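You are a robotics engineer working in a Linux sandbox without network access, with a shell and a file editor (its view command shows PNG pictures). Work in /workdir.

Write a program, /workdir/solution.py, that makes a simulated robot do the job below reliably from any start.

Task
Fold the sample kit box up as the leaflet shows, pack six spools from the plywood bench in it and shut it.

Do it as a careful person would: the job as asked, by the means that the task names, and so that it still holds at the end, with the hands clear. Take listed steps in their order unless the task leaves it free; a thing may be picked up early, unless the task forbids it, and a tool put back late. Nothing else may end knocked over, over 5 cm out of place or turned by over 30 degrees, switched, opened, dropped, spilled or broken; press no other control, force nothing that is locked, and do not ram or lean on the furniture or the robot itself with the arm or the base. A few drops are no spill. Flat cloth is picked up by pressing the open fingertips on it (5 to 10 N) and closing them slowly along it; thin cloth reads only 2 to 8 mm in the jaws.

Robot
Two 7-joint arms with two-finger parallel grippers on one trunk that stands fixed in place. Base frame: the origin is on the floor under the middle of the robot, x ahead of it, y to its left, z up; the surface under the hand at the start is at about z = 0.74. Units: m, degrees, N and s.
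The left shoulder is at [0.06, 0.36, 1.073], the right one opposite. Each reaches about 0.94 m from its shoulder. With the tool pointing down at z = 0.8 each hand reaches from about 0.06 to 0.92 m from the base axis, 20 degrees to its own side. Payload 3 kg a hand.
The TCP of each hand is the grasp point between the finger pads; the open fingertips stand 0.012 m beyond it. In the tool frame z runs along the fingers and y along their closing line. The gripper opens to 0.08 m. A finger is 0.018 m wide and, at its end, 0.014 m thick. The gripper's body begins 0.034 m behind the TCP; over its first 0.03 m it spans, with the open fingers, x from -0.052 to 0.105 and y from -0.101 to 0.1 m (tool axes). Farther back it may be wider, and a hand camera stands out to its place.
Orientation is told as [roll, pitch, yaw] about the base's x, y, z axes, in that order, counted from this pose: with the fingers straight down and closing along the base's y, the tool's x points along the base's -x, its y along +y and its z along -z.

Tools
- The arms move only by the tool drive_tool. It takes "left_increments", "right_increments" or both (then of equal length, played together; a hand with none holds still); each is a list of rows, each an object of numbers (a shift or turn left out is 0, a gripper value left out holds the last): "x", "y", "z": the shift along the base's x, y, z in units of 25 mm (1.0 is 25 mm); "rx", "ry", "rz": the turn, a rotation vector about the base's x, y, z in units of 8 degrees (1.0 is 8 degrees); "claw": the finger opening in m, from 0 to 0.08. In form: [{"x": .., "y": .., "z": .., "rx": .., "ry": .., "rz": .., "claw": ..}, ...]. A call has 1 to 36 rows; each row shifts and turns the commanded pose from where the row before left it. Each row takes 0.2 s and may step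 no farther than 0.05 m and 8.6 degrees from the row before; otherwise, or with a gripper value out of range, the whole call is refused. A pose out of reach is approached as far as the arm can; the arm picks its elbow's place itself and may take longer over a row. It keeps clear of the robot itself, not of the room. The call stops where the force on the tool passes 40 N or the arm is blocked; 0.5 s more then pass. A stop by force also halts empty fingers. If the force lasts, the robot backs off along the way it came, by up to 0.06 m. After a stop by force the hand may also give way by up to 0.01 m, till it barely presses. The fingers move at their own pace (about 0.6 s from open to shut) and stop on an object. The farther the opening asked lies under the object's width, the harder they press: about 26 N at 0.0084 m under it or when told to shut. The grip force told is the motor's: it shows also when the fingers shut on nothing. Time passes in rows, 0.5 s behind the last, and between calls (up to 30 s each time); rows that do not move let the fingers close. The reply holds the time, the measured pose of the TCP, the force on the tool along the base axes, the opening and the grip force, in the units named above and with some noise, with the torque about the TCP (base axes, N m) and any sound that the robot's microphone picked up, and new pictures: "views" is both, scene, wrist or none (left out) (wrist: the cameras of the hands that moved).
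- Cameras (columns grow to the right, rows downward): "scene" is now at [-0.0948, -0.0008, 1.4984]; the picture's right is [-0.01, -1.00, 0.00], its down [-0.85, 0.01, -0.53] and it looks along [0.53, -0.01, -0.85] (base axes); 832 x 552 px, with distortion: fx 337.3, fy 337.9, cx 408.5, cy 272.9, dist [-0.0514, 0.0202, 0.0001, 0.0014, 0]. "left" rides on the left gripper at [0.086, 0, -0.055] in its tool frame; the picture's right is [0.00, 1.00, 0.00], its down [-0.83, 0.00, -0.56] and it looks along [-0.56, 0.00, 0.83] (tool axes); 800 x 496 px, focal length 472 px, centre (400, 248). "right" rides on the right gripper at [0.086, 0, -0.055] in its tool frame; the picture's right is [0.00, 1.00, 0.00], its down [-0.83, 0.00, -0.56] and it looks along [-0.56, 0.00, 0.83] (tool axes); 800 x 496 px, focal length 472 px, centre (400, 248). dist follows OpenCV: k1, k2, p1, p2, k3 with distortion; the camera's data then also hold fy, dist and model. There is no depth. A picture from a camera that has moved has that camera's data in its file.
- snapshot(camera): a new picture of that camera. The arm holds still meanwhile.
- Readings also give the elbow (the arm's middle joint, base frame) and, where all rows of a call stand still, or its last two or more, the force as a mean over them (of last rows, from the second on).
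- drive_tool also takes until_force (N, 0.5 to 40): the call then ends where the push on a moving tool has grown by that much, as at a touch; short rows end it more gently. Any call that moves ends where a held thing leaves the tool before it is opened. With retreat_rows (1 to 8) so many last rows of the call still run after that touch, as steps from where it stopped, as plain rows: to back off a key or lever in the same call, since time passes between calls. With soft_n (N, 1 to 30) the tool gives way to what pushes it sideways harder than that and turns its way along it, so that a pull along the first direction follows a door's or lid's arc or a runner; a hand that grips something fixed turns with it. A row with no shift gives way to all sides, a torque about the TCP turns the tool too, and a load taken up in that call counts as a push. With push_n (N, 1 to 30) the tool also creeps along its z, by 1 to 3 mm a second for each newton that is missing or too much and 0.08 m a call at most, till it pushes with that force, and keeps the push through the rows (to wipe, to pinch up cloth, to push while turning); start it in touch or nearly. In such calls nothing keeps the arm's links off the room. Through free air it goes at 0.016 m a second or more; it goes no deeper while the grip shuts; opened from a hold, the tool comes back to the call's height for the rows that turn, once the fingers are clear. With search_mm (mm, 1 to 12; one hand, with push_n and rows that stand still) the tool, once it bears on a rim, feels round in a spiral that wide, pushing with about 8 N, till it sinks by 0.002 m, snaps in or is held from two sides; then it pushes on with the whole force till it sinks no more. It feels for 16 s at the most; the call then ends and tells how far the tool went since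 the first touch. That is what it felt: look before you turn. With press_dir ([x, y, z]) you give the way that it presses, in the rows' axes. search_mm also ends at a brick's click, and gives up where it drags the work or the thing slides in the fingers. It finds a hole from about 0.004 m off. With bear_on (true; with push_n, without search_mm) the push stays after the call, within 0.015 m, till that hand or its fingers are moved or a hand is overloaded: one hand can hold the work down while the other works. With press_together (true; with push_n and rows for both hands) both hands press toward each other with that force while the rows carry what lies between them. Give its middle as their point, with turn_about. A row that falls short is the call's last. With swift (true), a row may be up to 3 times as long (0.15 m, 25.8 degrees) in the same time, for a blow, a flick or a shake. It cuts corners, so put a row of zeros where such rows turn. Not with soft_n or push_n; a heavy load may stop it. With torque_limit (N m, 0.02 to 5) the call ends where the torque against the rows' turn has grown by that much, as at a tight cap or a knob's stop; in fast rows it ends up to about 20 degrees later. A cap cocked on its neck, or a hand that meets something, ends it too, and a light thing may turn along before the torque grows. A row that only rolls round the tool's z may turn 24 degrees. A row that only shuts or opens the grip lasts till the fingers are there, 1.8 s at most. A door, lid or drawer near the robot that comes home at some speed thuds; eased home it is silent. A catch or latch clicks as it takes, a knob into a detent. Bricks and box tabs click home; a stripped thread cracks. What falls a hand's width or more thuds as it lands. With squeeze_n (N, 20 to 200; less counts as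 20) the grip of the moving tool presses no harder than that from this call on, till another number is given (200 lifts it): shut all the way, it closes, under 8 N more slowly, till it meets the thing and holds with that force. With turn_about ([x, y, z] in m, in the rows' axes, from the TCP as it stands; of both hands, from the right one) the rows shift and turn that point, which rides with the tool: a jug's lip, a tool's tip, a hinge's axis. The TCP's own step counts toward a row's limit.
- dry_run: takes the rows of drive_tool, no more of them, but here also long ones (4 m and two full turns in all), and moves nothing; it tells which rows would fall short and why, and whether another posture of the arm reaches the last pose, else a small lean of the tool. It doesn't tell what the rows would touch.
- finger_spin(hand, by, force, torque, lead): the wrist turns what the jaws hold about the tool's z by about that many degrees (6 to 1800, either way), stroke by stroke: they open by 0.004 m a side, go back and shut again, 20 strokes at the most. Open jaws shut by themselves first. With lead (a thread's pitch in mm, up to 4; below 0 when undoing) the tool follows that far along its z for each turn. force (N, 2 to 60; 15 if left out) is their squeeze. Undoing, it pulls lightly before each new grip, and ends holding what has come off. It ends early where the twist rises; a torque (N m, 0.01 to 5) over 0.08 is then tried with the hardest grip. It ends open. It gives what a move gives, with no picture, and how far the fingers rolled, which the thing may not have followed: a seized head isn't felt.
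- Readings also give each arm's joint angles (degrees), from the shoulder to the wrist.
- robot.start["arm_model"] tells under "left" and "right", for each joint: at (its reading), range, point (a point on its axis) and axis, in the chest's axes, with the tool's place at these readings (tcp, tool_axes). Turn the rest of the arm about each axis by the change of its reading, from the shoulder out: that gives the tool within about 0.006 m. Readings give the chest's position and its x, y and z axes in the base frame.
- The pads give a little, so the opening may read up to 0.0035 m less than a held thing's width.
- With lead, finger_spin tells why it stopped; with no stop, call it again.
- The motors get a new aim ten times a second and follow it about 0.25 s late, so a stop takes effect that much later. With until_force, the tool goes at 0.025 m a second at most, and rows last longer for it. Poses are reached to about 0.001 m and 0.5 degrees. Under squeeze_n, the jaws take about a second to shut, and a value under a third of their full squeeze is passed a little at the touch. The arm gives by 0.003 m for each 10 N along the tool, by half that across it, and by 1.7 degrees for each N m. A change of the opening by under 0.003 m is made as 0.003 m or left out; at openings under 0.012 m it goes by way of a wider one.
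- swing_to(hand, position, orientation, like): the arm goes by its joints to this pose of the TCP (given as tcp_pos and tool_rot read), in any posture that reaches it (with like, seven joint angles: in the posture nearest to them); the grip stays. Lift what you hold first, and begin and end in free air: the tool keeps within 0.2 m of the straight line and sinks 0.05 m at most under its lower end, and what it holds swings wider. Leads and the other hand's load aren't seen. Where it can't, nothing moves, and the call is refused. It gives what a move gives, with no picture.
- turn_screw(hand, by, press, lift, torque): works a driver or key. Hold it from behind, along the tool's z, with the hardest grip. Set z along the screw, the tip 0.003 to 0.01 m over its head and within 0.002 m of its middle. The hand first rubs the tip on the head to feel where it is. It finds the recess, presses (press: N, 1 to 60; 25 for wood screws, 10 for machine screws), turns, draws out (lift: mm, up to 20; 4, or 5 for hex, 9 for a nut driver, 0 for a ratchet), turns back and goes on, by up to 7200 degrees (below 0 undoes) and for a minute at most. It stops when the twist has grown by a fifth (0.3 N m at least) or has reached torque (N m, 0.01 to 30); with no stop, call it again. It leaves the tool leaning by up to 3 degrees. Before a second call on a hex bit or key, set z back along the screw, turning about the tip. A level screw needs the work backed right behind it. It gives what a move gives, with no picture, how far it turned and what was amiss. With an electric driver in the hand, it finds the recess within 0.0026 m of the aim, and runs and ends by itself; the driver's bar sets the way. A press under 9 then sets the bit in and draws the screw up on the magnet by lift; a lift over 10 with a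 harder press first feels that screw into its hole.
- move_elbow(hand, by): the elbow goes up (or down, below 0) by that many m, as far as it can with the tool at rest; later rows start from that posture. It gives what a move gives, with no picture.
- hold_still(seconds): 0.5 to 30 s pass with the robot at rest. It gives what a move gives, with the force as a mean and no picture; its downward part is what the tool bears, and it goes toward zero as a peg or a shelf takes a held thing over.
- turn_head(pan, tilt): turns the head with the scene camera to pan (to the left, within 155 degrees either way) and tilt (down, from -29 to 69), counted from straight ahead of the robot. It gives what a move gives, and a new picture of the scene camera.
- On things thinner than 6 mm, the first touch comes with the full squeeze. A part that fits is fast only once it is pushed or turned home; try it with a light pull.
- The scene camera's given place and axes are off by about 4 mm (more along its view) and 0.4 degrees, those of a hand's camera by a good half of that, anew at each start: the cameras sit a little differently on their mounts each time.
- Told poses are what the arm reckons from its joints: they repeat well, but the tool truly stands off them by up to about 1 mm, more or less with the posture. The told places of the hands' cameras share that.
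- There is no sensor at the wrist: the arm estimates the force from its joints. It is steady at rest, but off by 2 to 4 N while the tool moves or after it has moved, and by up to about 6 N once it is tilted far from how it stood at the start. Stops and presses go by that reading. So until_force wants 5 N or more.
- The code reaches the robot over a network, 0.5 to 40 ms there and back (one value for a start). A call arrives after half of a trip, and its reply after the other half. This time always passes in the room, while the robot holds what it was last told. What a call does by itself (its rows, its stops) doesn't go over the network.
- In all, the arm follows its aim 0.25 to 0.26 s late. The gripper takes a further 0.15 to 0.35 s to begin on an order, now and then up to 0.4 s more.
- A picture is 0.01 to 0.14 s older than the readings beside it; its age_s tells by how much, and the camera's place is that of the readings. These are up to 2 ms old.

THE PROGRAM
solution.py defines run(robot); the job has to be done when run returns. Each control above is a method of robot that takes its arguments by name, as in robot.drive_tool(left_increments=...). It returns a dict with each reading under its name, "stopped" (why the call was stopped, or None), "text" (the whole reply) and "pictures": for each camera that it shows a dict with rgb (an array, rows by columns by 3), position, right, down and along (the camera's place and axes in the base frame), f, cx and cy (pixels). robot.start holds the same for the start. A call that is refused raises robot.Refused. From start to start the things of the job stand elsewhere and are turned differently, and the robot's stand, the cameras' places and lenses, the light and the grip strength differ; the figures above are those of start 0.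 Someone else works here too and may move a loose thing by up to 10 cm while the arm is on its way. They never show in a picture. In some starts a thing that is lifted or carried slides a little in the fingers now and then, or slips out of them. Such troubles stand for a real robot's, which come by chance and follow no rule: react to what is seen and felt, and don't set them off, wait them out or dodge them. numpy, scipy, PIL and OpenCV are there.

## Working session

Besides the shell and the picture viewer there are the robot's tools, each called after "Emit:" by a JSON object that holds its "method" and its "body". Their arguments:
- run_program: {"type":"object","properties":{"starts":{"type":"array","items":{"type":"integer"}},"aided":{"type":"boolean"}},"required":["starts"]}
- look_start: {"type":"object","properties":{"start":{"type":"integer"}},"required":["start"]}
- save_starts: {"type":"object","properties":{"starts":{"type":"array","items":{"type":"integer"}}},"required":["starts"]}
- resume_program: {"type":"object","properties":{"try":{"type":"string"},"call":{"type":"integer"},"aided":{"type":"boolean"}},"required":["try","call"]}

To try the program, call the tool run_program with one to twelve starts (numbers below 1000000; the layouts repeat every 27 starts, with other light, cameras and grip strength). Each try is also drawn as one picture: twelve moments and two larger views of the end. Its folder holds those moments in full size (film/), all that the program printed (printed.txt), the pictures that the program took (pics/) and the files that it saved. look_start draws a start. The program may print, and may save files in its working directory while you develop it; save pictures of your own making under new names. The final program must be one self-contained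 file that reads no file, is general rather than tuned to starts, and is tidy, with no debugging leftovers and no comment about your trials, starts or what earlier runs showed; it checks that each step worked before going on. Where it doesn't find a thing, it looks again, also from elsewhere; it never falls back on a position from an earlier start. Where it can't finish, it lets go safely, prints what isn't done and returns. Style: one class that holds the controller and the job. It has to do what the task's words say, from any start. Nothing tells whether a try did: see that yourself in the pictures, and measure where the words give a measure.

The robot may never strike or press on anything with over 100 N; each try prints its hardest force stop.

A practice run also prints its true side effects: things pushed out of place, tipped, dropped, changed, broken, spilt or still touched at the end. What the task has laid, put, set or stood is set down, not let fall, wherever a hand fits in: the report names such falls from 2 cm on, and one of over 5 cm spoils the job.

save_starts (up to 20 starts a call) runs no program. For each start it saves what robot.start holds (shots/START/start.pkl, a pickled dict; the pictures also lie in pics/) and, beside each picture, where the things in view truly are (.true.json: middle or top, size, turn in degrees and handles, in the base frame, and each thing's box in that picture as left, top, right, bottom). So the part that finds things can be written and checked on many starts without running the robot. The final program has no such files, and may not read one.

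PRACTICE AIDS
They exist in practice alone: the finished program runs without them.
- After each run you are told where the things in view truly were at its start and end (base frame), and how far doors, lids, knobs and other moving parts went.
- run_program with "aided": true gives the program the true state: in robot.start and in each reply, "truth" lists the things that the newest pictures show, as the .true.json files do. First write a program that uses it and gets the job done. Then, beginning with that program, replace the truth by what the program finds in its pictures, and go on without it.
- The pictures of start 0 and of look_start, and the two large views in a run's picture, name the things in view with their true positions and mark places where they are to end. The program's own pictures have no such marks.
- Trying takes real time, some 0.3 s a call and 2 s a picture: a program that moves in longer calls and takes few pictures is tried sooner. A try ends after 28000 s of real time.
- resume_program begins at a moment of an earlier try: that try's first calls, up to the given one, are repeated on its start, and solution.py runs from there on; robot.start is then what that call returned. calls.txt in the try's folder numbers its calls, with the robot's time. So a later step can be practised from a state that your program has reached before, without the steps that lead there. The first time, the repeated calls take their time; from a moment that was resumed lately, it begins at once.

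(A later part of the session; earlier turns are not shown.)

Emit:
{"method": "run_program", "body": {"starts": [227,228,229,230,231,232,233,234,235,236,237,238], "aided": false}}

```text
start 227: the program ran to its end; ended at 812 s after 428 calls; force stops 0; side effects: none; picture: runs/064_start227/film.png
truly, at the start (base frame, m): sample kit box middle [0.38, -0.089, 0.741], turned -79.0 degrees; spool middle [0.323, -0.329, 0.752], turned -16.0 degrees; sample kit box inside top [0.381, -0.088, 0.743], turned -79.0 degrees; spool middle [0.505, 0.114, 0.752], turned -91.0 degrees; spool middle [0.409, 0.124, 0.752], turned -16.0 degrees; spool middle [0.415, -0.452, 0.752], turned 4.0 degrees; spool middle [0.282, 0.12, 0.752], turned -99.0 degrees; spool middle [0.479, -0.369, 0.752], turned 42.0 degrees; box leaflet middle [0.784, -0.102, 0.873], turned -90.0 degrees; sample kit box lid flap middle [0.639, -0.038, 0.741], turned to 0.0 degrees (shut 90.0, open 0.0); sample kit box left lid wing middle [0.54, 0.05, 0.741], turned to 0.0 degrees (shut 90.0, open 0.0); sample kit box lid middle [0.557, -0.054, 0.741], turned to 0.0 degrees (shut 90.0, open 0.0); sample kit box left back ear middle [0.448, 0.042, 0.741], turned to 0.0 degrees (shut 90.0, open 0.0); sample kit box back wall middle [0.471, -0.071, 0.741], turned to -0.0 degrees (shut 90.0, open 0.0); sample kit box right lid wing middle [0.58, -0.157, 0.741], turned to 0.0 degrees (shut 90.0, open 0.0); sample kit box right back ear middle [0.492, -0.184, 0.741], turned to 0.0 degrees (shut 90.0, open 0.0)
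truly, at the end (base frame, m): sample kit box middle [0.38, -0.1, 0.741], turned -75.0 degrees; sample kit box inside top [0.381, -0.099, 0.743], turned -75.0 degrees; sample kit box right side middle [0.403, -0.191, 0.763], turned to 89.9 degrees (shut 90.0, open 0.0); sample kit box left back ear middle [0.428, -0.015, 0.763], turned to 89.3 degrees (shut 90.0, open 0.0); sample kit box right lid wing middle [0.406, -0.183, 0.765], turned to 99.1 degrees (shut 90.0, open 0.0); sample kit box left lid wing middle [0.362, -0.014, 0.765], turned to 97.0 degrees (shut 90.0, open 0.0); sample kit box left side middle [0.356, -0.009, 0.763], turned to 89.6 degrees (shut 90.0, open 0.0); sample kit box back wall middle [0.45, -0.082, 0.763], turned to 87.3 degrees (shut 90.0, open 0.0); sample kit box lid middle [0.386, -0.098, 0.781], turned to 95.3 degrees (shut 90.0, open 0.0); sample kit box wall top middle [0.313, -0.117, 0.785], turned to 89.3 degrees (shut 90.0, open 0.0); sample kit box inner wall middle [0.317, -0.116, 0.763], turned to 89.7 degrees (shut 90.0, open 0.0); sample kit box lid flap middle [0.321, -0.115, 0.761], turned to 84.2 degrees (shut 90.0, open 0.0); sample kit box front wall middle [0.31, -0.118, 0.763], turned to 89.3 degrees (shut 90.0, open 0.0); box leaflet middle [0.784, -0.102, 0.873], turned -90.0 degrees
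truly, parts that move: sample kit box lid flap turns from 90 (shut) to 0 (open) degrees: 0 at the start, 0 to 111 on the way, 84.2 at the end; sample kit box left lid wing turns from 90 (shut) to 0 (open) degrees: 0 at the start, -0.3 to 163.6 on the way, 97 at the end; sample kit box lid turns from 90 (shut) to 0 (open) degrees: 0 at the start, -0.4 to 95.3 on the way, 95.3 at the end; sample kit box left back ear turns from 90 (shut) to 0 (open) degrees: 0 at the start, -15.9 to 149.8 on the way, 89.3 at the end; sample kit box back wall turns from 90 (shut) to 0 (open) degrees: -0 at the start, -0.9 to 90.7 on the way, 87.3 at the end; sample kit box right lid wing turns from 90 (shut) to 0 (open) degrees: 0 at the start, 0 to 169.5 on the way, 99.1 at the end; sample kit box right back ear turns from 90 (shut) to 0 (open) degrees: 0 at the start, -36.3 to 149.6 on the way, 89.4 at the end; sample kit box right side turns from 90 (shut) to 0 (open) degrees: 0 at the start, 0 to 148.5 on the way, 89.9 at the end
The box is folded, packed and shut.

start 228: the program ran to its end; ended at 777 s after 437 calls; force stops 2, the hardest at 40 N; side effects: none; picture: runs/064_start228/film.png
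truly, at the start (base frame, m): sample kit box middle [0.428, -0.055, 0.741], turned -103.0 degrees; spool middle [0.351, -0.272, 0.752], turned -44.0 degrees; sample kit box inside top [0.429, -0.055, 0.743], turned -103.0 degrees; spool middle [0.476, 0.142, 0.752], turned -7.0 degrees; spool middle [0.315, 0.191, 0.752], turned -100.0 degrees; spool middle [0.385, 0.12, 0.752], turned -107.0 degrees; spool middle [0.544, -0.298, 0.752], turned 9.0 degrees; spool middle [0.496, -0.373, 0.752], turned 3.0 degrees; sample kit box left back ear middle [0.543, 0.038, 0.741], turned to 0.0 degrees (shut 90.0, open 0.0); sample kit box left lid wing middle [0.63, 0.008, 0.741], turned to 0.0 degrees (shut 90.0, open 0.0); sample kit box left side middle [0.453, 0.058, 0.741], turned to 0.0 degrees (shut 90.0, open 0.0); sample kit box left front ear middle [0.36, 0.079, 0.741], turned to -0.0 degrees (shut 90.0, open 0.0); sample kit box back wall middle [0.519, -0.075, 0.741], turned to -0.0 degrees (shut 90.0, open 0.0); sample kit box lid middle [0.605, -0.094, 0.741], turned to 0.0 degrees (shut 90.0, open 0.0); sample kit box right back ear middle [0.493, -0.188, 0.741], turned to 0.0 degrees (shut 90.0, open 0.0); sample kit box right side middle [0.402, -0.168, 0.741], turned to 0.0 degrees (shut 90.0, open 0.0)
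truly, at the end (base frame, m): sample kit box middle [0.43, -0.057, 0.741], turned -103.0 degrees; sample kit box inside top [0.432, -0.058, 0.743], turned -103.0 degrees; sample kit box left side middle [0.451, 0.035, 0.763], turned to 89.6 degrees (shut 90.0, open 0.0); sample kit box left lid wing middle [0.455, 0.028, 0.766], turned to 95.2 degrees (shut 90.0, open 0.0); sample kit box right back ear middle [0.481, -0.14, 0.763], turned to 89.3 degrees (shut 90.0, open 0.0); sample kit box right lid wing middle [0.415, -0.145, 0.766], turned to 93.3 degrees (shut 90.0, open 0.0); sample kit box right side middle [0.409, -0.149, 0.763], turned to 89.6 degrees (shut 90.0, open 0.0); sample kit box lid middle [0.437, -0.059, 0.782], turned to 95.0 degrees (shut 90.0, open 0.0); sample kit box back wall middle [0.501, -0.073, 0.763], turned to 87.3 degrees (shut 90.0, open 0.0); sample kit box wall top middle [0.364, -0.042, 0.784], turned to 91.6 degrees (shut 90.0, open 0.0); sample kit box inner wall middle [0.367, -0.043, 0.763], turned to 87.5 degrees (shut 90.0, open 0.0); sample kit box lid flap middle [0.372, -0.044, 0.762], turned to 84.5 degrees (shut 90.0, open 0.0); sample kit box front wall middle [0.36, -0.041, 0.763], turned to 89.3 degrees (shut 90.0, open 0.0)
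truly, parts that move: sample kit box left back ear turns from 90 (shut) to 0 (open) degrees: 0 at the start, -27.9 to 149.9 on the way, 89.3 at the end; sample kit box left lid wing turns from 90 (shut) to 0 (open) degrees: 0 at the start, 0 to 163.9 on the way, 95.2 at the end; sample kit box left side turns from 90 (shut) to 0 (open) degrees: 0 at the start, 0 to 146.5 on the way, 89.6 at the end; sample kit box left front ear turns from 90 (shut) to 0 (open) degrees: -0 at the start, -27.9 to 89.5 on the way, 89.5 at the end; sample kit box back wall turns from 90 (shut) to 0 (open) degrees: -0 at the start, -0.7 to 90.6 on the way, 87.3 at the end; sample kit box lid turns from 90 (shut) to 0 (open) degrees: 0 at the start, -0.4 to 95 on the way, 95 at the end; sample kit box right back ear turns from 90 (shut) to 0 (open) degrees: 0 at the start, -18.3 to 149.4 on the way, 89.3 at the end; sample kit box right side turns from 90 (shut) to 0 (open) degrees: 0 at the start, 0 to 149.2 on the way, 89.6 at the end
The box is folded, packed and shut.

start 229: the program ran to its end; ended at 775 s after 434 calls; force stops 0; side effects: none; picture: runs/064_start229/film.png
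truly, at the start (base frame, m): sample kit box middle [0.495, 0.022, 0.741], turned -109.0 degrees; spool middle [0.642, -0.217, 0.752], turned 0.0 degrees; sample kit box inside top [0.497, 0.021, 0.743], turned -109.0 degrees; spool middle [0.482, -0.186, 0.752], turned 14.0 degrees; spool middle [0.398, 0.217, 0.752], turned -102.0 degrees; spool middle [0.509, -0.294, 0.752], turned -12.0 degrees; spool middle [0.475, 0.294, 0.752], turned -44.0 degrees; spool middle [0.554, 0.24, 0.752], turned -38.0 degrees; sample kit box right lid wing middle [0.636, -0.137, 0.741], turned to 0.0 degrees (shut 90.0, open 0.0); sample kit box right back ear middle [0.546, -0.117, 0.741], turned to 0.0 degrees (shut 90.0, open 0.0); sample kit box left side middle [0.532, 0.132, 0.741], turned to 0.0 degrees (shut 90.0, open 0.0); sample kit box left back ear middle [0.62, 0.102, 0.741], turned to 0.0 degrees (shut 90.0, open 0.0); sample kit box left front ear middle [0.442, 0.162, 0.741], turned to -0.0 degrees (shut 90.0, open 0.0); sample kit box left lid wing middle [0.703, 0.064, 0.741], turned to 0.0 degrees (shut 90.0, open 0.0); sample kit box lid middle [0.667, -0.036, 0.741], turned to -0.0 degrees (shut 90.0, open 0.0); sample kit box right side middle [0.459, -0.088, 0.741], turned to 0.0 degrees (shut 90.0, open 0.0)
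truly, at the end (base frame, m): sample kit box middle [0.491, 0.027, 0.741], turned -112.0 degrees; sample kit box inside top [0.492, 0.026, 0.743], turned -112.0 degrees; sample kit box left side middle [0.527, 0.114, 0.763], turned to 89.6 degrees (shut 90.0, open 0.0); sample kit box left front ear middle [0.453, 0.115, 0.763], turned to 89.5 degrees (shut 90.0, open 0.0); sample kit box right back ear middle [0.528, -0.064, 0.763], turned to 89.3 degrees (shut 90.0, open 0.0); sample kit box left lid wing middle [0.529, 0.107, 0.765], turned to 94.3 degrees (shut 90.0, open 0.0); sample kit box right lid wing middle [0.462, -0.056, 0.765], turned to 97.4 degrees (shut 90.0, open 0.0); sample kit box right side middle [0.455, -0.06, 0.763], turned to 89.6 degrees (shut 90.0, open 0.0); sample kit box wall top middle [0.427, 0.053, 0.785], turned to 86.7 degrees (shut 90.0, open 0.0); sample kit box front wall middle [0.424, 0.054, 0.763], turned to 89.3 degrees (shut 90.0, open 0.0); sample kit box inner wall middle [0.431, 0.051, 0.764], turned to 92.3 degrees (shut 90.0, open 0.0); sample kit box lid middle [0.497, 0.024, 0.782], turned to 95.1 degrees (shut 90.0, open 0.0); sample kit box lid flap middle [0.435, 0.05, 0.762], turned to 84.4 degrees (shut 90.0, open 0.0); sample kit box back wall middle [0.558, -0.001, 0.763], turned to 87.3 degrees (shut 90.0, open 0.0)
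truly, parts that move: sample kit box right lid wing turns from 90 (shut) to 0 (open) degrees: 0 at the start, 0 to 164.3 on the way, 97.4 at the end; sample kit box right back ear turns from 90 (shut) to 0 (open) degrees: 0 at the start, -12.8 to 150.4 on the way, 89.3 at the end; sample kit box left side turns from 90 (shut) to 0 (open) degrees: 0 at the start, 0 to 146.4 on the way, 89.6 at the end; sample kit box left back ear turns from 90 (shut) to 0 (open) degrees: 0 at the start, -27.9 to 150.4 on the way, 89.3 at the end; sample kit box left front ear turns from 90 (shut) to 0 (open) degrees: -0 at the start, -27.9 to 149.4 on the way, 89.5 at the end; sample kit box left lid wing turns from 90 (shut) to 0 (open) degrees: 0 at the start, 0 to 161.3 on the way, 94.3 at the end; sample kit box lid turns from 90 (shut) to 0 (open) degrees: -0 at the start, -0.4 to 95.1 on the way, 95.1 at the end; sample kit box right side turns from 90 (shut) to 0 (open) degrees: 0 at the start, 0 to 146.3 on the way, 89.6 at the end
The box is folded, packed and shut.

start 230: the program ran to its end; ended at 779 s after 444 calls; force stops 0; side effects: none; picture: runs/064_start230/film.png
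truly, at the start (base frame, m): sample kit box middle [0.49, -0.072, 0.741], turned -92.0 degrees; spool middle [0.462, -0.285, 0.752], turned 44.0 degrees; sample kit box inside top [0.492, -0.073, 0.743], turned -92.0 degrees; spool middle [0.375, 0.148, 0.752], turned -69.0 degrees; spool middle [0.508, 0.247, 0.752], turned -93.0 degrees; spool middle [0.42, -0.39, 0.752], turned 39.0 degrees; spool middle [0.449, 0.147, 0.752], turned -63.0 degrees; spool middle [0.35, -0.287, 0.752], turned -47.0 degrees; sample kit box right side middle [0.486, -0.188, 0.741], turned to 0.0 degrees (shut 90.0, open 0.0); sample kit box left back ear middle [0.586, 0.04, 0.741], turned to 0.0 degrees (shut 90.0, open 0.0); sample kit box right front ear middle [0.391, -0.185, 0.741], turned to -0.0 degrees (shut 90.0, open 0.0); sample kit box left side middle [0.493, 0.043, 0.741], turned to 0.0 degrees (shut 90.0, open 0.0); sample kit box left lid wing middle [0.677, 0.028, 0.741], turned to 0.0 degrees (shut 90.0, open 0.0); sample kit box right back ear middle [0.579, -0.191, 0.741], turned to 0.0 degrees (shut 90.0, open 0.0); sample kit box left front ear middle [0.398, 0.046, 0.741], turned to -0.0 degrees (shut 90.0, open 0.0); sample kit box back wall middle [0.583, -0.075, 0.741], turned to -0.0 degrees (shut 90.0, open 0.0)
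truly, at the end (base frame, m): sample kit box middle [0.488, -0.084, 0.741], turned -85.0 degrees; sample kit box inside top [0.49, -0.084, 0.743], turned -85.0 degrees; sample kit box right side middle [0.497, -0.178, 0.763], turned to 90.0 degrees (shut 90.0, open 0.0); sample kit box left side middle [0.48, 0.009, 0.763], turned to 89.6 degrees (shut 90.0, open 0.0); sample kit box left lid wing middle [0.485, 0.005, 0.765], turned to 91.6 degrees (shut 90.0, open 0.0); sample kit box right lid wing middle [0.501, -0.172, 0.765], turned to 94.8 degrees (shut 90.0, open 0.0); sample kit box lid middle [0.495, -0.084, 0.782], turned to 95.3 degrees (shut 90.0, open 0.0); sample kit box wall top middle [0.42, -0.09, 0.785], turned to 88.4 degrees (shut 90.0, open 0.0); sample kit box inner wall middle [0.424, -0.09, 0.764], turned to 90.6 degrees (shut 90.0, open 0.0); sample kit box lid flap middle [0.428, -0.09, 0.761], turned to 84.2 degrees (shut 90.0, open 0.0); sample kit box front wall middle [0.417, -0.091, 0.763], turned to 89.3 degrees (shut 90.0, open 0.0); sample kit box back wall middle [0.561, -0.078, 0.763], turned to 87.2 degrees (shut 90.0, open 0.0)
truly, parts that move: sample kit box right side turns from 90 (shut) to 0 (open) degrees: 0 at the start, 0 to 146.6 on the way, 90 at the end; sample kit box left back ear turns from 90 (shut) to 0 (open) degrees: 0 at the start, -12.8 to 149.4 on the way, 89.4 at the end; sample kit box right front ear turns from 90 (shut) to 0 (open) degrees: -0 at the start, -27.9 to 149.9 on the way, 89.5 at the end; sample kit box left side turns from 90 (shut) to 0 (open) degrees: 0 at the start, 0 to 146.5 on the way, 89.6 at the end; sample kit box left lid wing turns from 90 (shut) to 0 (open) degrees: 0 at the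 start, 0 to 161.4 on the way, 91.6 at the end; sample kit box right back ear turns from 90 (shut) to 0 (open) degrees: 0 at the start, -12.9 to 149.1 on the way, 89.4 at the end; sample kit box left front ear turns from 90 (shut) to 0 (open) degrees: -0 at the start, -27.9 to 149.6 on the way, 89.5 at the end; sample kit box back wall turns from 90 (shut) to 0 (open) degrees: -0 at the start, -0.1 to 90.6 on the way, 87.2 at the end
The box is folded, packed and shut.

start 231: the program ran to its end; ended at 783 s after 438 calls; force stops 0; side effects: none; picture: runs/064_start231/film.png
truly, at the start (base frame, m): sample kit box middle [0.479, -0.138, 0.741], turned -98.0 degrees; spool middle [0.423, -0.343, 0.752], turned -11.0 degrees; sample kit box inside top [0.481, -0.139, 0.743], turned -98.0 degrees; spool middle [0.487, 0.196, 0.752], turned -31.0 degrees; spool middle [0.346, 0.051, 0.752], turned -128.0 degrees; spool middle [0.589, -0.337, 0.752], turned 19.0 degrees; spool middle [0.565, -0.443, 0.752], turned 40.0 degrees; spool middle [0.594, 0.082, 0.752], turned -7.0 degrees; sample kit box right back ear middle [0.554, -0.266, 0.741], turned to 0.0 degrees (shut 90.0, open 0.0); sample kit box right lid wing middle [0.646, -0.269, 0.741], turned to 0.0 degrees (shut 90.0, open 0.0); sample kit box right side middle [0.463, -0.253, 0.741], turned to 0.0 degrees (shut 90.0, open 0.0); sample kit box left back ear middle [0.588, -0.037, 0.741], turned to 0.0 degrees (shut 90.0, open 0.0); sample kit box left lid wing middle [0.677, -0.06, 0.741], turned to 0.0 degrees (shut 90.0, open 0.0); sample kit box left side middle [0.496, -0.024, 0.741], turned to 0.0 degrees (shut 90.0, open 0.0); sample kit box right front ear middle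 [0.368, -0.239, 0.741], turned to -0.0 degrees (shut 90.0, open 0.0); sample kit box back wall middle [0.572, -0.152, 0.741], turned to -0.0 degrees (shut 90.0, open 0.0)
truly, at the end (base frame, m): sample kit box middle [0.473, -0.156, 0.741], turned -91.0 degrees; sample kit box inside top [0.475, -0.156, 0.743], turned -91.0 degrees; sample kit box left side middle [0.475, -0.061, 0.763], turned to 89.6 degrees (shut 90.0, open 0.0); sample kit box right side middle [0.471, -0.25, 0.763], turned to 89.8 degrees (shut 90.0, open 0.0); sample kit box left lid wing middle [0.48, -0.067, 0.765], turned to 94.0 degrees (shut 90.0, open 0.0); sample kit box right lid wing middle [0.476, -0.243, 0.765], turned to 98.4 degrees (shut 90.0, open 0.0); sample kit box lid middle [0.48, -0.156, 0.782], turned to 94.9 degrees (shut 90.0, open 0.0); sample kit box wall top middle [0.405, -0.154, 0.785], turned to 88.5 degrees (shut 90.0, open 0.0); sample kit box inner wall middle [0.408, -0.154, 0.764], turned to 90.6 degrees (shut 90.0, open 0.0); sample kit box lid flap middle [0.413, -0.154, 0.761], turned to 84.7 degrees (shut 90.0, open 0.0); sample kit box front wall middle [0.401, -0.154, 0.763], turned to 89.3 degrees (shut 90.0, open 0.0); sample kit box back wall middle [0.546, -0.157, 0.763], turned to 87.6 degrees (shut 90.0, open 0.0)
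truly, parts that move: sample kit box right back ear turns from 90 (shut) to 0 (open) degrees: 0 at the start, -14.2 to 149.8 on the way, 89.4 at the end; sample kit box right lid wing turns from 90 (shut) to 0 (open) degrees: 0 at the start, -0.2 to 168 on the way, 98.4 at the end; sample kit box right side turns from 90 (shut) to 0 (open) degrees: 0 at the start, 0 to 147.3 on the way, 89.8 at the end; sample kit box left back ear turns from 90 (shut) to 0 (open) degrees: 0 at the start, -14.2 to 149.2 on the way, 89.4 at the end; sample kit box left lid wing turns from 90 (shut) to 0 (open) degrees: 0 at the start, 0 to 172 on the way, 94 at the end; sample kit box left side turns from 90 (shut) to 0 (open) degrees: 0 at the start, 0 to 147.2 on the way, 89.6 at the end; sample kit box right front ear turns from 90 (shut) to 0 (open) degrees: -0 at the start, -31.4 to 149.5 on the way, 89.5 at the end; sample kit box back wall turns from 90 (shut) to 0 (open) degrees: -0 at the start, -0.3 to 90.6 on the way, 87.6 at the end
The box is folded, packed and shut.

start 232: the program ran to its end; ended at 918 s after 504 calls; force stops 1, the hardest at 40 N; side effects: none; picture: runs/064_start232/film.png
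truly, at the start (base frame, m): sample kit box middle [0.491, -0.001, 0.741], turned -92.0 degrees; spool middle [0.386, -0.223, 0.752], turned -17.0 degrees; sample kit box inside top [0.493, -0.001, 0.743], turned -92.0 degrees; spool middle [0.523, 0.318, 0.752], turned -89.0 degrees; spool middle [0.337, 0.209, 0.752], turned -84.0 degrees; spool middle [0.606, 0.25, 0.752], turned -58.0 degrees; spool middle [0.644, -0.185, 0.752], turned 16.0 degrees; spool middle [0.536, -0.275, 0.752], turned 25.0 degrees; sample kit box right lid wing middle [0.671, -0.114, 0.741], turned to 0.0 degrees (shut 90.0, open 0.0); sample kit box right back ear middle [0.579, -0.12, 0.741], turned to 0.0 degrees (shut 90.0, open 0.0); sample kit box right side middle [0.487, -0.116, 0.741], turned to 0.0 degrees (shut 90.0, open 0.0); sample kit box left back ear middle [0.588, 0.111, 0.741], turned to 0.0 degrees (shut 90.0, open 0.0); sample kit box lid middle [0.672, -0.008, 0.741], turned to 0.0 degrees (shut 90.0, open 0.0); sample kit box left lid wing middle [0.679, 0.098, 0.741], turned to 0.0 degrees (shut 90.0, open 0.0); sample kit box back wall middle [0.584, -0.004, 0.741], turned to -0.0 degrees (shut 90.0, open 0.0); sample kit box lid flap middle [0.756, -0.011, 0.741], turned to 0.0 degrees (shut 90.0, open 0.0)
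truly, at the end (base frame, m): sample kit box middle [0.477, -0.038, 0.741], turned -88.0 degrees; sample kit box inside top [0.479, -0.038, 0.743], turned -88.0 degrees; sample kit box right side middle [0.48, -0.132, 0.763], turned to 89.9 degrees (shut 90.0, open 0.0); sample kit box left side middle [0.474, 0.057, 0.763], turned to 89.6 degrees (shut 90.0, open 0.0); sample kit box right lid wing middle [0.485, -0.125, 0.765], turned to 95.8 degrees (shut 90.0, open 0.0); sample kit box left lid wing middle [0.48, 0.049, 0.766], turned to 100.9 degrees (shut 90.0, open 0.0); sample kit box lid middle [0.484, -0.037, 0.782], turned to 95.2 degrees (shut 90.0, open 0.0); sample kit box wall top middle [0.409, -0.04, 0.785], turned to 90.1 degrees (shut 90.0, open 0.0); sample kit box inner wall middle [0.412, -0.039, 0.763], turned to 88.9 degrees (shut 90.0, open 0.0); sample kit box lid flap middle [0.417, -0.039, 0.761], turned to 84.3 degrees (shut 90.0, open 0.0); sample kit box back wall middle [0.55, -0.036, 0.763], turned to 87.3 degrees (shut 90.0, open 0.0); sample kit box front wall middle [0.405, -0.04, 0.763], turned to 89.3 degrees (shut 90.0, open 0.0)
truly, parts that move: sample kit box right lid wing turns from 90 (shut) to 0 (open) degrees: 0 at the start, 0 to 166.5 on the way, 95.8 at the end; sample kit box right back ear turns from 90 (shut) to 0 (open) degrees: 0 at the start, -21.4 to 149.2 on the way, 89.4 at the end; sample kit box right side turns from 90 (shut) to 0 (open) degrees: 0 at the start, 0 to 150.6 on the way, 89.9 at the end; sample kit box left back ear turns from 90 (shut) to 0 (open) degrees: 0 at the start, -13 to 149.7 on the way, 89.3 at the end; sample kit box lid turns from 90 (shut) to 0 (open) degrees: 0 at the start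, -1.4 to 95.2 on the way, 95.2 at the end; sample kit box left lid wing turns from 90 (shut) to 0 (open) degrees: 0 at the start, 0 to 172 on the way, 100.9 at the end; sample kit box back wall turns from 90 (shut) to 0 (open) degrees: -0 at the start, -0.9 to 90.6 on the way, 87.3 at the end; sample kit box lid flap turns from 90 (shut) to 0 (open) degrees: 0 at the start, 0 to 114.7 on the way, 84.3 at the end
packing spool 3: the spool is not in the grip
The box is folded, packed and shut.

start 233: the program ran to its end; ended at 770 s after 423 calls; force stops 0; side effects: none; picture: runs/064_start233/film.png
truly, at the start (base frame, m): sample kit box middle [0.459, -0.172, 0.741], turned -78.0 degrees; spool middle [0.336, -0.353, 0.752], turned -25.0 degrees; sample kit box inside top [0.461, -0.172, 0.743], turned -78.0 degrees; spool middle [0.339, 0.046, 0.752], turned -86.0 degrees; spool middle [0.469, -0.364, 0.752], turned 28.0 degrees; spool middle [0.485, -0.446, 0.752], turned 25.0 degrees; spool middle [0.554, 0.075, 0.752], turned -56.0 degrees; spool middle [0.426, 0.095, 0.752], turned -28.0 degrees; sample kit box left lid wing middle [0.618, -0.032, 0.741], turned to 0.0 degrees (shut 90.0, open 0.0); box leaflet middle [0.878, -0.034, 0.873], turned -87.0 degrees; sample kit box left back ear middle [0.527, -0.041, 0.741], turned to 0.0 degrees (shut 90.0, open 0.0); sample kit box lid flap middle [0.719, -0.119, 0.741], turned to 0.0 degrees (shut 90.0, open 0.0); sample kit box lid middle [0.637, -0.136, 0.741], turned to 0.0 degrees (shut 90.0, open 0.0); sample kit box right front ear middle [0.389, -0.304, 0.741], turned to -0.0 degrees (shut 90.0, open 0.0); sample kit box back wall middle [0.551, -0.154, 0.741],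 turned to -0.0 degrees (shut 90.0, open 0.0); sample kit box right side middle [0.482, -0.286, 0.741], turned to 0.0 degrees (shut 90.0, open 0.0)
truly, at the end (base frame, m): sample kit box inside top [0.466, -0.17, 0.743], turned -81.0 degrees; sample kit box right side middle [0.479, -0.263, 0.763], turned to 89.9 degrees (shut 90.0, open 0.0); sample kit box right lid wing middle [0.483, -0.257, 0.765], turned to 93.2 degrees (shut 90.0, open 0.0); sample kit box left side middle [0.449, -0.077, 0.763], turned to 89.6 degrees (shut 90.0, open 0.0); sample kit box left lid wing middle [0.455, -0.082, 0.765], turned to 95.0 degrees (shut 90.0, open 0.0); sample kit box wall top middle [0.396, -0.181, 0.785], turned to 89.5 degrees (shut 90.0, open 0.0); sample kit box lid middle [0.471, -0.169, 0.781], turned to 95.3 degrees (shut 90.0, open 0.0); sample kit box inner wall middle [0.4, -0.18, 0.763], turned to 89.6 degrees (shut 90.0, open 0.0); sample kit box back wall middle [0.536, -0.159, 0.763], turned to 87.3 degrees (shut 90.0, open 0.0); sample kit box front wall middle [0.393, -0.181, 0.763], turned to 89.3 degrees (shut 90.0, open 0.0); sample kit box lid flap middle [0.405, -0.18, 0.761], turned to 84.2 degrees (shut 90.0, open 0.0); box leaflet middle [0.878, -0.034, 0.873], turned -87.0 degrees
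truly, parts that move: sample kit box left lid wing turns from 90 (shut) to 0 (open) degrees: 0 at the start, 0 to 162.5 on the way, 95 at the end; sample kit box left back ear turns from 90 (shut) to 0 (open) degrees: 0 at the start, -12.5 to 149.9 on the way, 89.3 at the end; sample kit box lid flap turns from 90 (shut) to 0 (open) degrees: 0 at the start, 0 to 111.4 on the way, 84.2 at the end; sample kit box lid turns from 90 (shut) to 0 (open) degrees: 0 at the start, -0.4 to 95.3 on the way, 95.3 at the end; sample kit box right front ear turns from 90 (shut) to 0 (open) degrees: -0 at the start, -30.5 to 149.4 on the way, 89.5 at the end; sample kit box back wall turns from 90 (shut) to 0 (open) degrees: -0 at the start, -1.2 to 90.6 on the way, 87.3 at the end; sample kit box right side turns from 90 (shut) to 0 (open) degrees: 0 at the start, 0 to 147.1 on the way, 89.9 at the end; sample kit box left side turns from 90 (shut) to 0 (open) degrees: 0 at the start, 0 to 146.3 on the way, 89.6 at the end
The box is folded, packed and shut.

start 234: the program ran to its end; ended at 800 s after 433 calls; force stops 0; side effects: none; picture: runs/064_start234/film.png
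truly, at the start (base frame, m): sample kit box middle [0.391, -0.028, 0.741], turned -102.0 degrees; spool middle [0.258, -0.327, 0.752], turned 18.0 degrees; sample kit box inside top [0.392, -0.028, 0.743], turned -102.0 degrees; spool middle [0.459, 0.286, 0.752], turned -91.0 degrees; spool middle [0.421, 0.213, 0.752], turned -33.0 degrees; spool middle [0.266, 0.153, 0.752], turned -53.0 degrees; spool middle [0.538, -0.249, 0.752], turned 51.0 degrees; spool middle [0.252, -0.222, 0.752], turned -10.0 degrees; sample kit box right lid wing middle [0.548, -0.17, 0.741], turned to 0.0 degrees (shut 90.0, open 0.0); sample kit box right back ear middle [0.457, -0.16, 0.741], turned to 0.0 degrees (shut 90.0, open 0.0); sample kit box left lid wing middle [0.593, 0.037, 0.741], turned to 0.0 degrees (shut 90.0, open 0.0); sample kit box left back ear middle [0.506, 0.066, 0.741], turned to 0.0 degrees (shut 90.0, open 0.0); sample kit box lid middle [0.568, -0.066, 0.741], turned to 0.0 degrees (shut 90.0, open 0.0); sample kit box lid flap middle [0.649, -0.084, 0.741], turned to 0.0 degrees (shut 90.0, open 0.0); box leaflet middle [0.786, -0.031, 0.873], turned -89.0 degrees; sample kit box back wall middle [0.482, -0.047, 0.741], turned to -0.0 degrees (shut 90.0, open 0.0)
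truly, at the end (base frame, m): sample kit box middle [0.38, -0.025, 0.741], turned -100.0 degrees; sample kit box inside top [0.382, -0.025, 0.743], turned -100.0 degrees; sample kit box right back ear middle [0.435, -0.106, 0.763], turned to 89.3 degrees (shut 90.0, open 0.0); sample kit box left side middle [0.397, 0.068, 0.763], turned to 89.6 degrees (shut 90.0, open 0.0); sample kit box left lid wing middle [0.401, 0.062, 0.765], turned to 93.0 degrees (shut 90.0, open 0.0); sample kit box right lid wing middle [0.369, -0.112, 0.765], turned to 94.8 degrees (shut 90.0, open 0.0); sample kit box right side middle [0.363, -0.117, 0.763], turned to 89.6 degrees (shut 90.0, open 0.0); sample kit box back wall middle [0.452, -0.038, 0.763], turned to 87.2 degrees (shut 90.0, open 0.0); sample kit box lid middle [0.387, -0.026, 0.781], turned to 95.3 degrees (shut 90.0, open 0.0); sample kit box wall top middle [0.313, -0.012, 0.785], turned to 88.8 degrees (shut 90.0, open 0.0); sample kit box inner wall middle [0.317, -0.013, 0.764], turned to 90.2 degrees (shut 90.0, open 0.0); sample kit box lid flap middle [0.321, -0.014, 0.761], turned to 84.2 degrees (shut 90.0, open 0.0); sample kit box front wall middle [0.31, -0.012, 0.763], turned to 89.3 degrees (shut 90.0, open 0.0); box leaflet middle [0.786, -0.031, 0.873], turned -89.0 degrees
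truly, parts that move: sample kit box right lid wing turns from 90 (shut) to 0 (open) degrees: 0 at the start, -0.3 to 161.7 on the way, 94.8 at the end; sample kit box right back ear turns from 90 (shut) to 0 (open) degrees: 0 at the start, -19.1 to 149.3 on the way, 89.3 at the end; sample kit box left lid wing turns from 90 (shut) to 0 (open) degrees: 0 at the start, 0 to 172 on the way, 93 at the end; sample kit box left back ear turns from 90 (shut) to 0 (open) degrees: 0 at the start, -12.8 to 150.4 on the way, 89.3 at the end; sample kit box lid turns from 90 (shut) to 0 (open) degrees: 0 at the start, -0.4 to 95.3 on the way, 95.3 at the end; sample kit box lid flap turns from 90 (shut) to 0 (open) degrees: 0 at the start, 0 to 114.4 on the way, 84.2 at the end; sample kit box back wall turns from 90 (shut) to 0 (open) degrees: -0 at the start, -0.5 to 90.6 on the way, 87.2 at the end; sample kit box left side turns from 90 (shut) to 0 (open) degrees: 0 at the start, 0 to 146.4 on the way, 89.6 at the end
The box is folded, packed and shut.

start 235: the program ran to its end; ended at 835 s after 469 calls; force stops 2, the hardest at 40 N; side effects: none; picture: runs/064_start235/film.png
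truly, at the start (base frame, m): sample kit box middle [0.468, 0.022, 0.741], turned -105.0 degrees; spool middle [0.414, -0.192, 0.752], turned -33.0 degrees; sample kit box inside top [0.47, 0.021, 0.743], turned -105.0 degrees; spool middle [0.33, 0.231, 0.752], turned -65.0 degrees; spool middle [0.543, 0.224, 0.752], turned -24.0 degrees; spool middle [0.577, -0.19, 0.752], turned 62.0 degrees; spool middle [0.446, 0.284, 0.752], turned -44.0 degrees; spool middle [0.518, -0.284, 0.752], turned -11.0 degrees; sample kit box right back ear middle [0.528, -0.113, 0.741], turned to 0.0 degrees (shut 90.0, open 0.0); sample kit box left back ear middle [0.587, 0.11, 0.741], turned to 0.0 degrees (shut 90.0, open 0.0); sample kit box right side middle [0.438, -0.09, 0.741], turned to 0.0 degrees (shut 90.0, open 0.0); sample kit box left side middle [0.498, 0.134, 0.741], turned to 0.0 degrees (shut 90.0, open 0.0); sample kit box left lid wing middle [0.673, 0.077, 0.741], turned to 0.0 degrees (shut 90.0, open 0.0); sample kit box right lid wing middle [0.619, -0.127, 0.741], turned to 0.0 degrees (shut 90.0, open 0.0); sample kit box back wall middle [0.558, -0.002, 0.741], turned to -0.0 degrees (shut 90.0, open 0.0); sample kit box right front ear middle [0.346, -0.065, 0.741], turned to -0.0 degrees (shut 90.0, open 0.0)
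truly, at the end (base frame, m): sample kit box middle [0.473, 0.026, 0.741], turned -110.0 degrees; sample kit box inside top [0.474, 0.025, 0.743], turned -110.0 degrees; sample kit box left side middle [0.505, 0.114, 0.763], turned to 89.6 degrees (shut 90.0, open 0.0); sample kit box right lid wing middle [0.447, -0.059, 0.765], turned to 92.8 degrees (shut 90.0, open 0.0); sample kit box right side middle [0.44, -0.063, 0.763], turned to 89.6 degrees (shut 90.0, open 0.0); sample kit box right back ear middle [0.513, -0.063, 0.763], turned to 89.3 degrees (shut 90.0, open 0.0); sample kit box left front ear middle [0.432, 0.112, 0.763], turned to 89.5 degrees (shut 90.0, open 0.0); sample kit box left lid wing middle [0.508, 0.107, 0.765], turned to 94.1 degrees (shut 90.0, open 0.0); sample kit box wall top middle [0.408, 0.049, 0.785], turned to 85.9 degrees (shut 90.0, open 0.0); sample kit box lid middle [0.479, 0.023, 0.782], turned to 95.2 degrees (shut 90.0, open 0.0); sample kit box inner wall middle [0.412, 0.048, 0.764], turned to 93.1 degrees (shut 90.0, open 0.0); sample kit box front wall middle [0.405, 0.051, 0.763], turned to 89.3 degrees (shut 90.0, open 0.0); sample kit box back wall middle [0.541, 0.001, 0.763], turned to 87.2 degrees (shut 90.0, open 0.0); sample kit box lid flap middle [0.416, 0.047, 0.762], turned to 84.4 degrees (shut 90.0, open 0.0)
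truly, parts that move: sample kit box right back ear turns from 90 (shut) to 0 (open) degrees: 0 at the start, -12.9 to 149 on the way, 89.3 at the end; sample kit box left back ear turns from 90 (shut) to 0 (open) degrees: 0 at the start, -27.9 to 149.7 on the way, 89.3 at the end; sample kit box right side turns from 90 (shut) to 0 (open) degrees: 0 at the start, 0 to 146.5 on the way, 89.6 at the end; sample kit box left side turns from 90 (shut) to 0 (open) degrees: 0 at the start, 0 to 146.4 on the way, 89.6 at the end; sample kit box left lid wing turns from 90 (shut) to 0 (open) degrees: 0 at the start, 0 to 161.7 on the way, 94.1 at the end; sample kit box right lid wing turns from 90 (shut) to 0 (open) degrees: 0 at the start, 0 to 162.3 on the way, 92.8 at the end; sample kit box back wall turns from 90 (shut) to 0 (open) degrees: -0 at the start, -1.2 to 90.6 on the way, 87.2 at the end; sample kit box right front ear turns from 90 (shut) to 0 (open) degrees: -0 at the start, -27.9 to 150 on the way, 89.5 at the end
rolling the front in: the front slipped off the finger
The box is folded, packed and shut.

start 236: the program ran to its end; ended at 798 s after 444 calls; force stops 2, the hardest at 40 N; side effects: none; picture: runs/064_start236/film.png
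truly, at the start (base frame, m): sample kit box middle [0.384, 0.015, 0.741], turned -99.0 degrees; spool middle [0.295, -0.173, 0.752], turned 12.0 degrees; sample kit box inside top [0.385, 0.014, 0.743], turned -99.0 degrees; spool middle [0.348, 0.303, 0.752], turned -45.0 degrees; spool middle [0.443, -0.215, 0.752], turned 11.0 degrees; spool middle [0.443, 0.236, 0.752], turned -45.0 degrees; spool middle [0.353, -0.311, 0.752], turned 2.0 degrees; spool middle [0.264, 0.266, 0.752], turned -118.0 degrees; sample kit box left lid wing middle [0.582, 0.091, 0.741], turned to 0.0 degrees (shut 90.0, open 0.0); box leaflet middle [0.784, 0.06, 0.873], turned -89.0 degrees; sample kit box left back ear middle [0.493, 0.114, 0.741], turned to 0.0 degrees (shut 90.0, open 0.0); sample kit box right lid wing middle [0.549, -0.118, 0.741], turned to 0.0 degrees (shut 90.0, open 0.0); sample kit box left side middle [0.402, 0.129, 0.741], turned to 0.0 degrees (shut 90.0, open 0.0); sample kit box lid flap middle [0.646, -0.026, 0.741], turned to 0.0 degrees (shut 90.0, open 0.0); sample kit box lid middle [0.563, -0.013, 0.741], turned to 0.0 degrees (shut 90.0, open 0.0); sample kit box back wall middle [0.476, 0.0, 0.741], turned to -0.0 degrees (shut 90.0, open 0.0)
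truly, at the end (base frame, m): sample kit box middle [0.379, 0.017, 0.741], turned -101.0 degrees; sample kit box inside top [0.381, 0.016, 0.743], turned -101.0 degrees; sample kit box right back ear middle [0.433, -0.065, 0.763], turned to 89.4 degrees (shut 90.0, open 0.0); sample kit box left side middle [0.398, 0.109, 0.763], turned to 89.6 degrees (shut 90.0, open 0.0); sample kit box left lid wing middle [0.402, 0.102, 0.765], turned to 96.3 degrees (shut 90.0, open 0.0); sample kit box right lid wing middle [0.367, -0.071, 0.765], turned to 91.6 degrees (shut 90.0, open 0.0); sample kit box right side middle [0.361, -0.075, 0.763], turned to 90.0 degrees (shut 90.0, open 0.0); sample kit box back wall middle [0.451, 0.002, 0.763], turned to 87.2 degrees (shut 90.0, open 0.0); sample kit box lid middle [0.386, 0.015, 0.782], turned to 95.2 degrees (shut 90.0, open 0.0); sample kit box wall top middle [0.312, 0.03, 0.784], turned to 92.2 degrees (shut 90.0, open 0.0); sample kit box lid flap middle [0.32, 0.029, 0.761], turned to 84.3 degrees (shut 90.0, open 0.0); sample kit box inner wall middle [0.316, 0.03, 0.763], turned to 86.9 degrees (shut 90.0, open 0.0); sample kit box front wall middle [0.309, 0.031, 0.763], turned to 89.3 degrees (shut 90.0, open 0.0); box leaflet middle [0.784, 0.06, 0.873], turned -89.0 degrees
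truly, parts that move: sample kit box left lid wing turns from 90 (shut) to 0 (open) degrees: 0 at the start, 0 to 165.4 on the way, 96.3 at the end; sample kit box left back ear turns from 90 (shut) to 0 (open) degrees: 0 at the start, -45.7 to 149.5 on the way, 89.3 at the end; sample kit box right lid wing turns from 90 (shut) to 0 (open) degrees: 0 at the start, -0.2 to 160.8 on the way, 91.6 at the end; sample kit box left side turns from 90 (shut) to 0 (open) degrees: 0 at the start, 0 to 150.8 on the way, 89.6 at the end; sample kit box lid flap turns from 90 (shut) to 0 (open) degrees: 0 at the start, 0 to 113.5 on the way, 84.3 at the end; sample kit box lid turns from 90 (shut) to 0 (open) degrees: 0 at the start, -0.3 to 95.2 on the way, 95.2 at the end; sample kit box back wall turns from 90 (shut) to 0 (open) degrees: -0 at the start, -1.2 to 90.6 on the way, 87.2 at the end; sample kit box right back ear turns from 90 (shut) to 0 (open) degrees: 0 at the start, -14 to 150 on the way, 89.4 at the end
The box is folded, packed and shut.

start 237: the program ran to its end; ended at 1005 s after 561 calls; force stops 3, the hardest at 40 N; side effects: none; picture: runs/064_start237/film.png
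truly, at the start (base frame, m): sample kit box middle [0.424, -0.079, 0.741], turned -98.0 degrees; spool middle [0.366, 0.193, 0.752], turned -80.0 degrees; sample kit box inside top [0.425, -0.079, 0.743], turned -98.0 degrees; spool middle [0.333, -0.309, 0.752], turned 4.0 degrees; spool middle [0.359, 0.101, 0.752], turned -83.0 degrees; spool middle [0.56, 0.141, 0.752], turned -37.0 degrees; spool middle [0.354, -0.399, 0.752], turned 33.0 degrees; spool middle [0.495, -0.306, 0.752], turned 0.0 degrees; sample kit box left side middle [0.439, 0.036, 0.741], turned to 0.0 degrees (shut 90.0, open 0.0); sample kit box left back ear middle [0.531, 0.023, 0.741], turned to 0.0 degrees (shut 90.0, open 0.0); sample kit box left front ear middle [0.344, 0.048, 0.741], turned to -0.0 degrees (shut 90.0, open 0.0); sample kit box left lid wing middle [0.62, 0.001, 0.741], turned to 0.0 degrees (shut 90.0, open 0.0); sample kit box back wall middle [0.516, -0.091, 0.741], turned to -0.0 degrees (shut 90.0, open 0.0); sample kit box front wall middle [0.331, -0.067, 0.741], turned to -0.0 degrees (shut 90.0, open 0.0); sample kit box lid middle [0.603, -0.103, 0.741], turned to 0.0 degrees (shut 90.0, open 0.0); sample kit box wall top middle [0.307, -0.063, 0.741], turned to -0.0 degrees (shut 90.0, open 0.0)
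truly, at the end (base frame, m): sample kit box middle [0.421, -0.076, 0.741], turned -95.0 degrees; sample kit box inside top [0.423, -0.076, 0.743], turned -95.0 degrees; sample kit box left side middle [0.429, 0.018, 0.763], turned to 89.7 degrees (shut 90.0, open 0.0); sample kit box left lid wing middle [0.433, 0.012, 0.765], turned to 93.0 degrees (shut 90.0, open 0.0); sample kit box right side middle [0.414, -0.17, 0.763], turned to 90.0 degrees (shut 90.0, open 0.0); sample kit box right lid wing middle [0.419, -0.164, 0.765], turned to 96.2 degrees (shut 90.0, open 0.0); sample kit box right back ear middle [0.484, -0.151, 0.763], turned to 89.4 degrees (shut 90.0, open 0.0); sample kit box lid middle [0.428, -0.076, 0.781], turned to 95.4 degrees (shut 90.0, open 0.0); sample kit box back wall middle [0.494, -0.082, 0.763], turned to 87.3 degrees (shut 90.0, open 0.0); sample kit box wall top middle [0.353, -0.07, 0.785], turned to 90.1 degrees (shut 90.0, open 0.0); sample kit box inner wall middle [0.357, -0.071, 0.763], turned to 89.0 degrees (shut 90.0, open 0.0); sample kit box lid flap middle [0.361, -0.071, 0.761], turned to 84.1 degrees (shut 90.0, open 0.0); sample kit box front wall middle [0.35, -0.07, 0.763], turned to 89.3 degrees (shut 90.0, open 0.0)
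truly, parts that move: sample kit box left side turns from 90 (shut) to 0 (open) degrees: 0 at the start, 0 to 146.9 on the way, 89.7 at the end; sample kit box left back ear turns from 90 (shut) to 0 (open) degrees: 0 at the start, -29.4 to 150 on the way, 89.3 at the end; sample kit box left front ear turns from 90 (shut) to 0 (open) degrees: -0 at the start, -29.5 to 149.6 on the way, 89.5 at the end; sample kit box left lid wing turns from 90 (shut) to 0 (open) degrees: 0 at the start, 0 to 162.3 on the way, 93 at the end; sample kit box back wall turns from 90 (shut) to 0 (open) degrees: -0 at the start, -0.9 to 90.6 on the way, 87.3 at the end; sample kit box front wall turns from 90 (shut) to 0 (open) degrees: -0 at the start, -0 to 90.9 on the way, 89.3 at the end; sample kit box lid turns from 90 (shut) to 0 (open) degrees: 0 at the start, -0.3 to 95.4 on the way, 95.4 at the end; sample kit box wall top turns from 90 (shut) to 0 (open) degrees: -0 at the start, -0 to 98 on the way, 90.1 at the end
folding the right side: stopped in row 1 (right hand): the force on the tool passed its limit at 40 N (the readings are from after the stop); the commanded pose is now the measured one
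While carrying a spool: stopped in row 5 (right hand): the held thing left the tool; the commanded pose is now the measured one
packing spool 3: the spool has slipped out of the grip
While carrying a spool: stopped in row 5 (left hand): the held thing left the tool; the commanded pose is now the measured one
packing spool 3: the spool has slipped out of the grip
While carrying a spool: stopped in row 4 (left hand): the held thing left the tool; the commanded pose is now the measured one
packing spool 3: the spool has slipped out of the grip
While carrying a spool: stopped in row 4 (left hand): the held thing left the tool; the commanded pose is now the measured one
packing spool 4: the spool has slipped out of the grip
shutting the lid: stopped in row 4 (right hand): the force on the tool passed its limit at 40 N (the readings are from after the stop); the commanded pose is now the measured one
shutting the lid: stopped in row 4 (right hand): the force on the tool passed its limit at 40 N (the readings are from after the stop); the commanded pose is now the measured one
The box is folded, packed and shut.

start 238: the program ran to its end; ended at 808 s after 441 calls; force stops 0; side effects: none; picture: runs/064_start238/film.png
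truly, at the start (base frame, m): sample kit box middle [0.409, -0.092, 0.742], turned -77.0 degrees; spool middle [0.386, 0.25, 0.752], turned -87.0 degrees; sample kit box inside top [0.411, -0.091, 0.743], turned -77.0 degrees; spool middle [0.302, 0.147, 0.752], turned -94.0 degrees; spool middle [0.324, -0.322, 0.752], turned 3.0 degrees; spool middle [0.406, -0.341, 0.752], turned 64.0 degrees; spool middle [0.483, -0.382, 0.752], turned 41.0 degrees; spool middle [0.578, 0.098, 0.752], turned -48.0 degrees; sample kit box left lid wing middle [0.564, 0.053, 0.741], turned to 0.0 degrees (shut 90.0, open 0.0); sample kit box right back ear middle [0.526, -0.183, 0.742], turned to 0.0 degrees (shut 90.0, open 0.0); sample kit box right side middle [0.436, -0.204, 0.742], turned to 0.0 degrees (shut 90.0, open 0.0); sample kit box left back ear middle [0.473, 0.042, 0.742], turned to 0.0 degrees (shut 90.0, open 0.0); sample kit box right lid wing middle [0.613, -0.152, 0.741], turned to 0.0 degrees (shut 90.0, open 0.0); sample kit box lid middle [0.586, -0.05, 0.741], turned to 0.0 degrees (shut 90.0, open 0.0); sample kit box lid flap middle [0.667, -0.031, 0.741], turned to 0.0 degrees (shut 90.0, open 0.0); sample kit box right front ear middle [0.343, -0.226, 0.742], turned to 0.0 degrees (shut 90.0, open 0.0)
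truly, at the end (base frame, m): sample kit box middle [0.414, -0.091, 0.741], turned -79.0 degrees; sample kit box inside top [0.416, -0.09, 0.743], turned -79.0 degrees; sample kit box right side middle [0.432, -0.183, 0.763], turned to 89.6 degrees (shut 90.0, open 0.0); sample kit box right lid wing middle [0.436, -0.176, 0.765], turned to 96.8 degrees (shut 90.0, open 0.0); sample kit box left back ear middle [0.468, -0.009, 0.763], turned to 89.3 degrees (shut 90.0, open 0.0); sample kit box left lid wing middle [0.402, -0.004, 0.765], turned to 97.3 degrees (shut 90.0, open 0.0); sample kit box left side middle [0.396, 0.002, 0.763], turned to 89.6 degrees (shut 90.0, open 0.0); sample kit box back wall middle [0.485, -0.077, 0.763], turned to 87.3 degrees (shut 90.0, open 0.0); sample kit box lid middle [0.421, -0.089, 0.781], turned to 95.3 degrees (shut 90.0, open 0.0); sample kit box wall top middle [0.347, -0.104, 0.785], turned to 89.2 degrees (shut 90.0, open 0.0); sample kit box inner wall middle [0.35, -0.103, 0.763], turned to 89.9 degrees (shut 90.0, open 0.0); sample kit box lid flap middle [0.355, -0.102, 0.761], turned to 84.2 degrees (shut 90.0, open 0.0); sample kit box front wall middle [0.343, -0.105, 0.763], turned to 89.3 degrees (shut 90.0, open 0.0)
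truly, parts that move: sample kit box left lid wing turns from 90 (shut) to 0 (open) degrees: 0 at the start, 0 to 166.7 on the way, 97.3 at the end; sample kit box right back ear turns from 90 (shut) to 0 (open) degrees: 0 at the start, -27.9 to 148.9 on the way, 89.3 at the end; sample kit box right side turns from 90 (shut) to 0 (open) degrees: 0 at the start, 0 to 146.6 on the way, 89.6 at the end; sample kit box left back ear turns from 90 (shut) to 0 (open) degrees: 0 at the start, -12.7 to 150 on the way, 89.3 at the end; sample kit box right lid wing turns from 90 (shut) to 0 (open) degrees: 0 at the start, 0 to 165.9 on the way, 96.8 at the end; sample kit box lid turns from 90 (shut) to 0 (open) degrees: 0 at the start, -0.4 to 95.3 on the way, 95.3 at the end; sample kit box lid flap turns from 90 (shut) to 0 (open) degrees: 0 at the start, 0 to 113.4 on the way, 84.2 at the end; sample kit box right front ear turns from 90 (shut) to 0 (open) degrees: 0 at the start, -28 to 149.8 on the way, 89.5 at the end
While carrying a spool: stopped in row 5 (right hand): the held thing left the tool; the commanded pose is now the measured one
packing spool 5: the spool has slipped out of the grip
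The box is folded, packed and shut.
```

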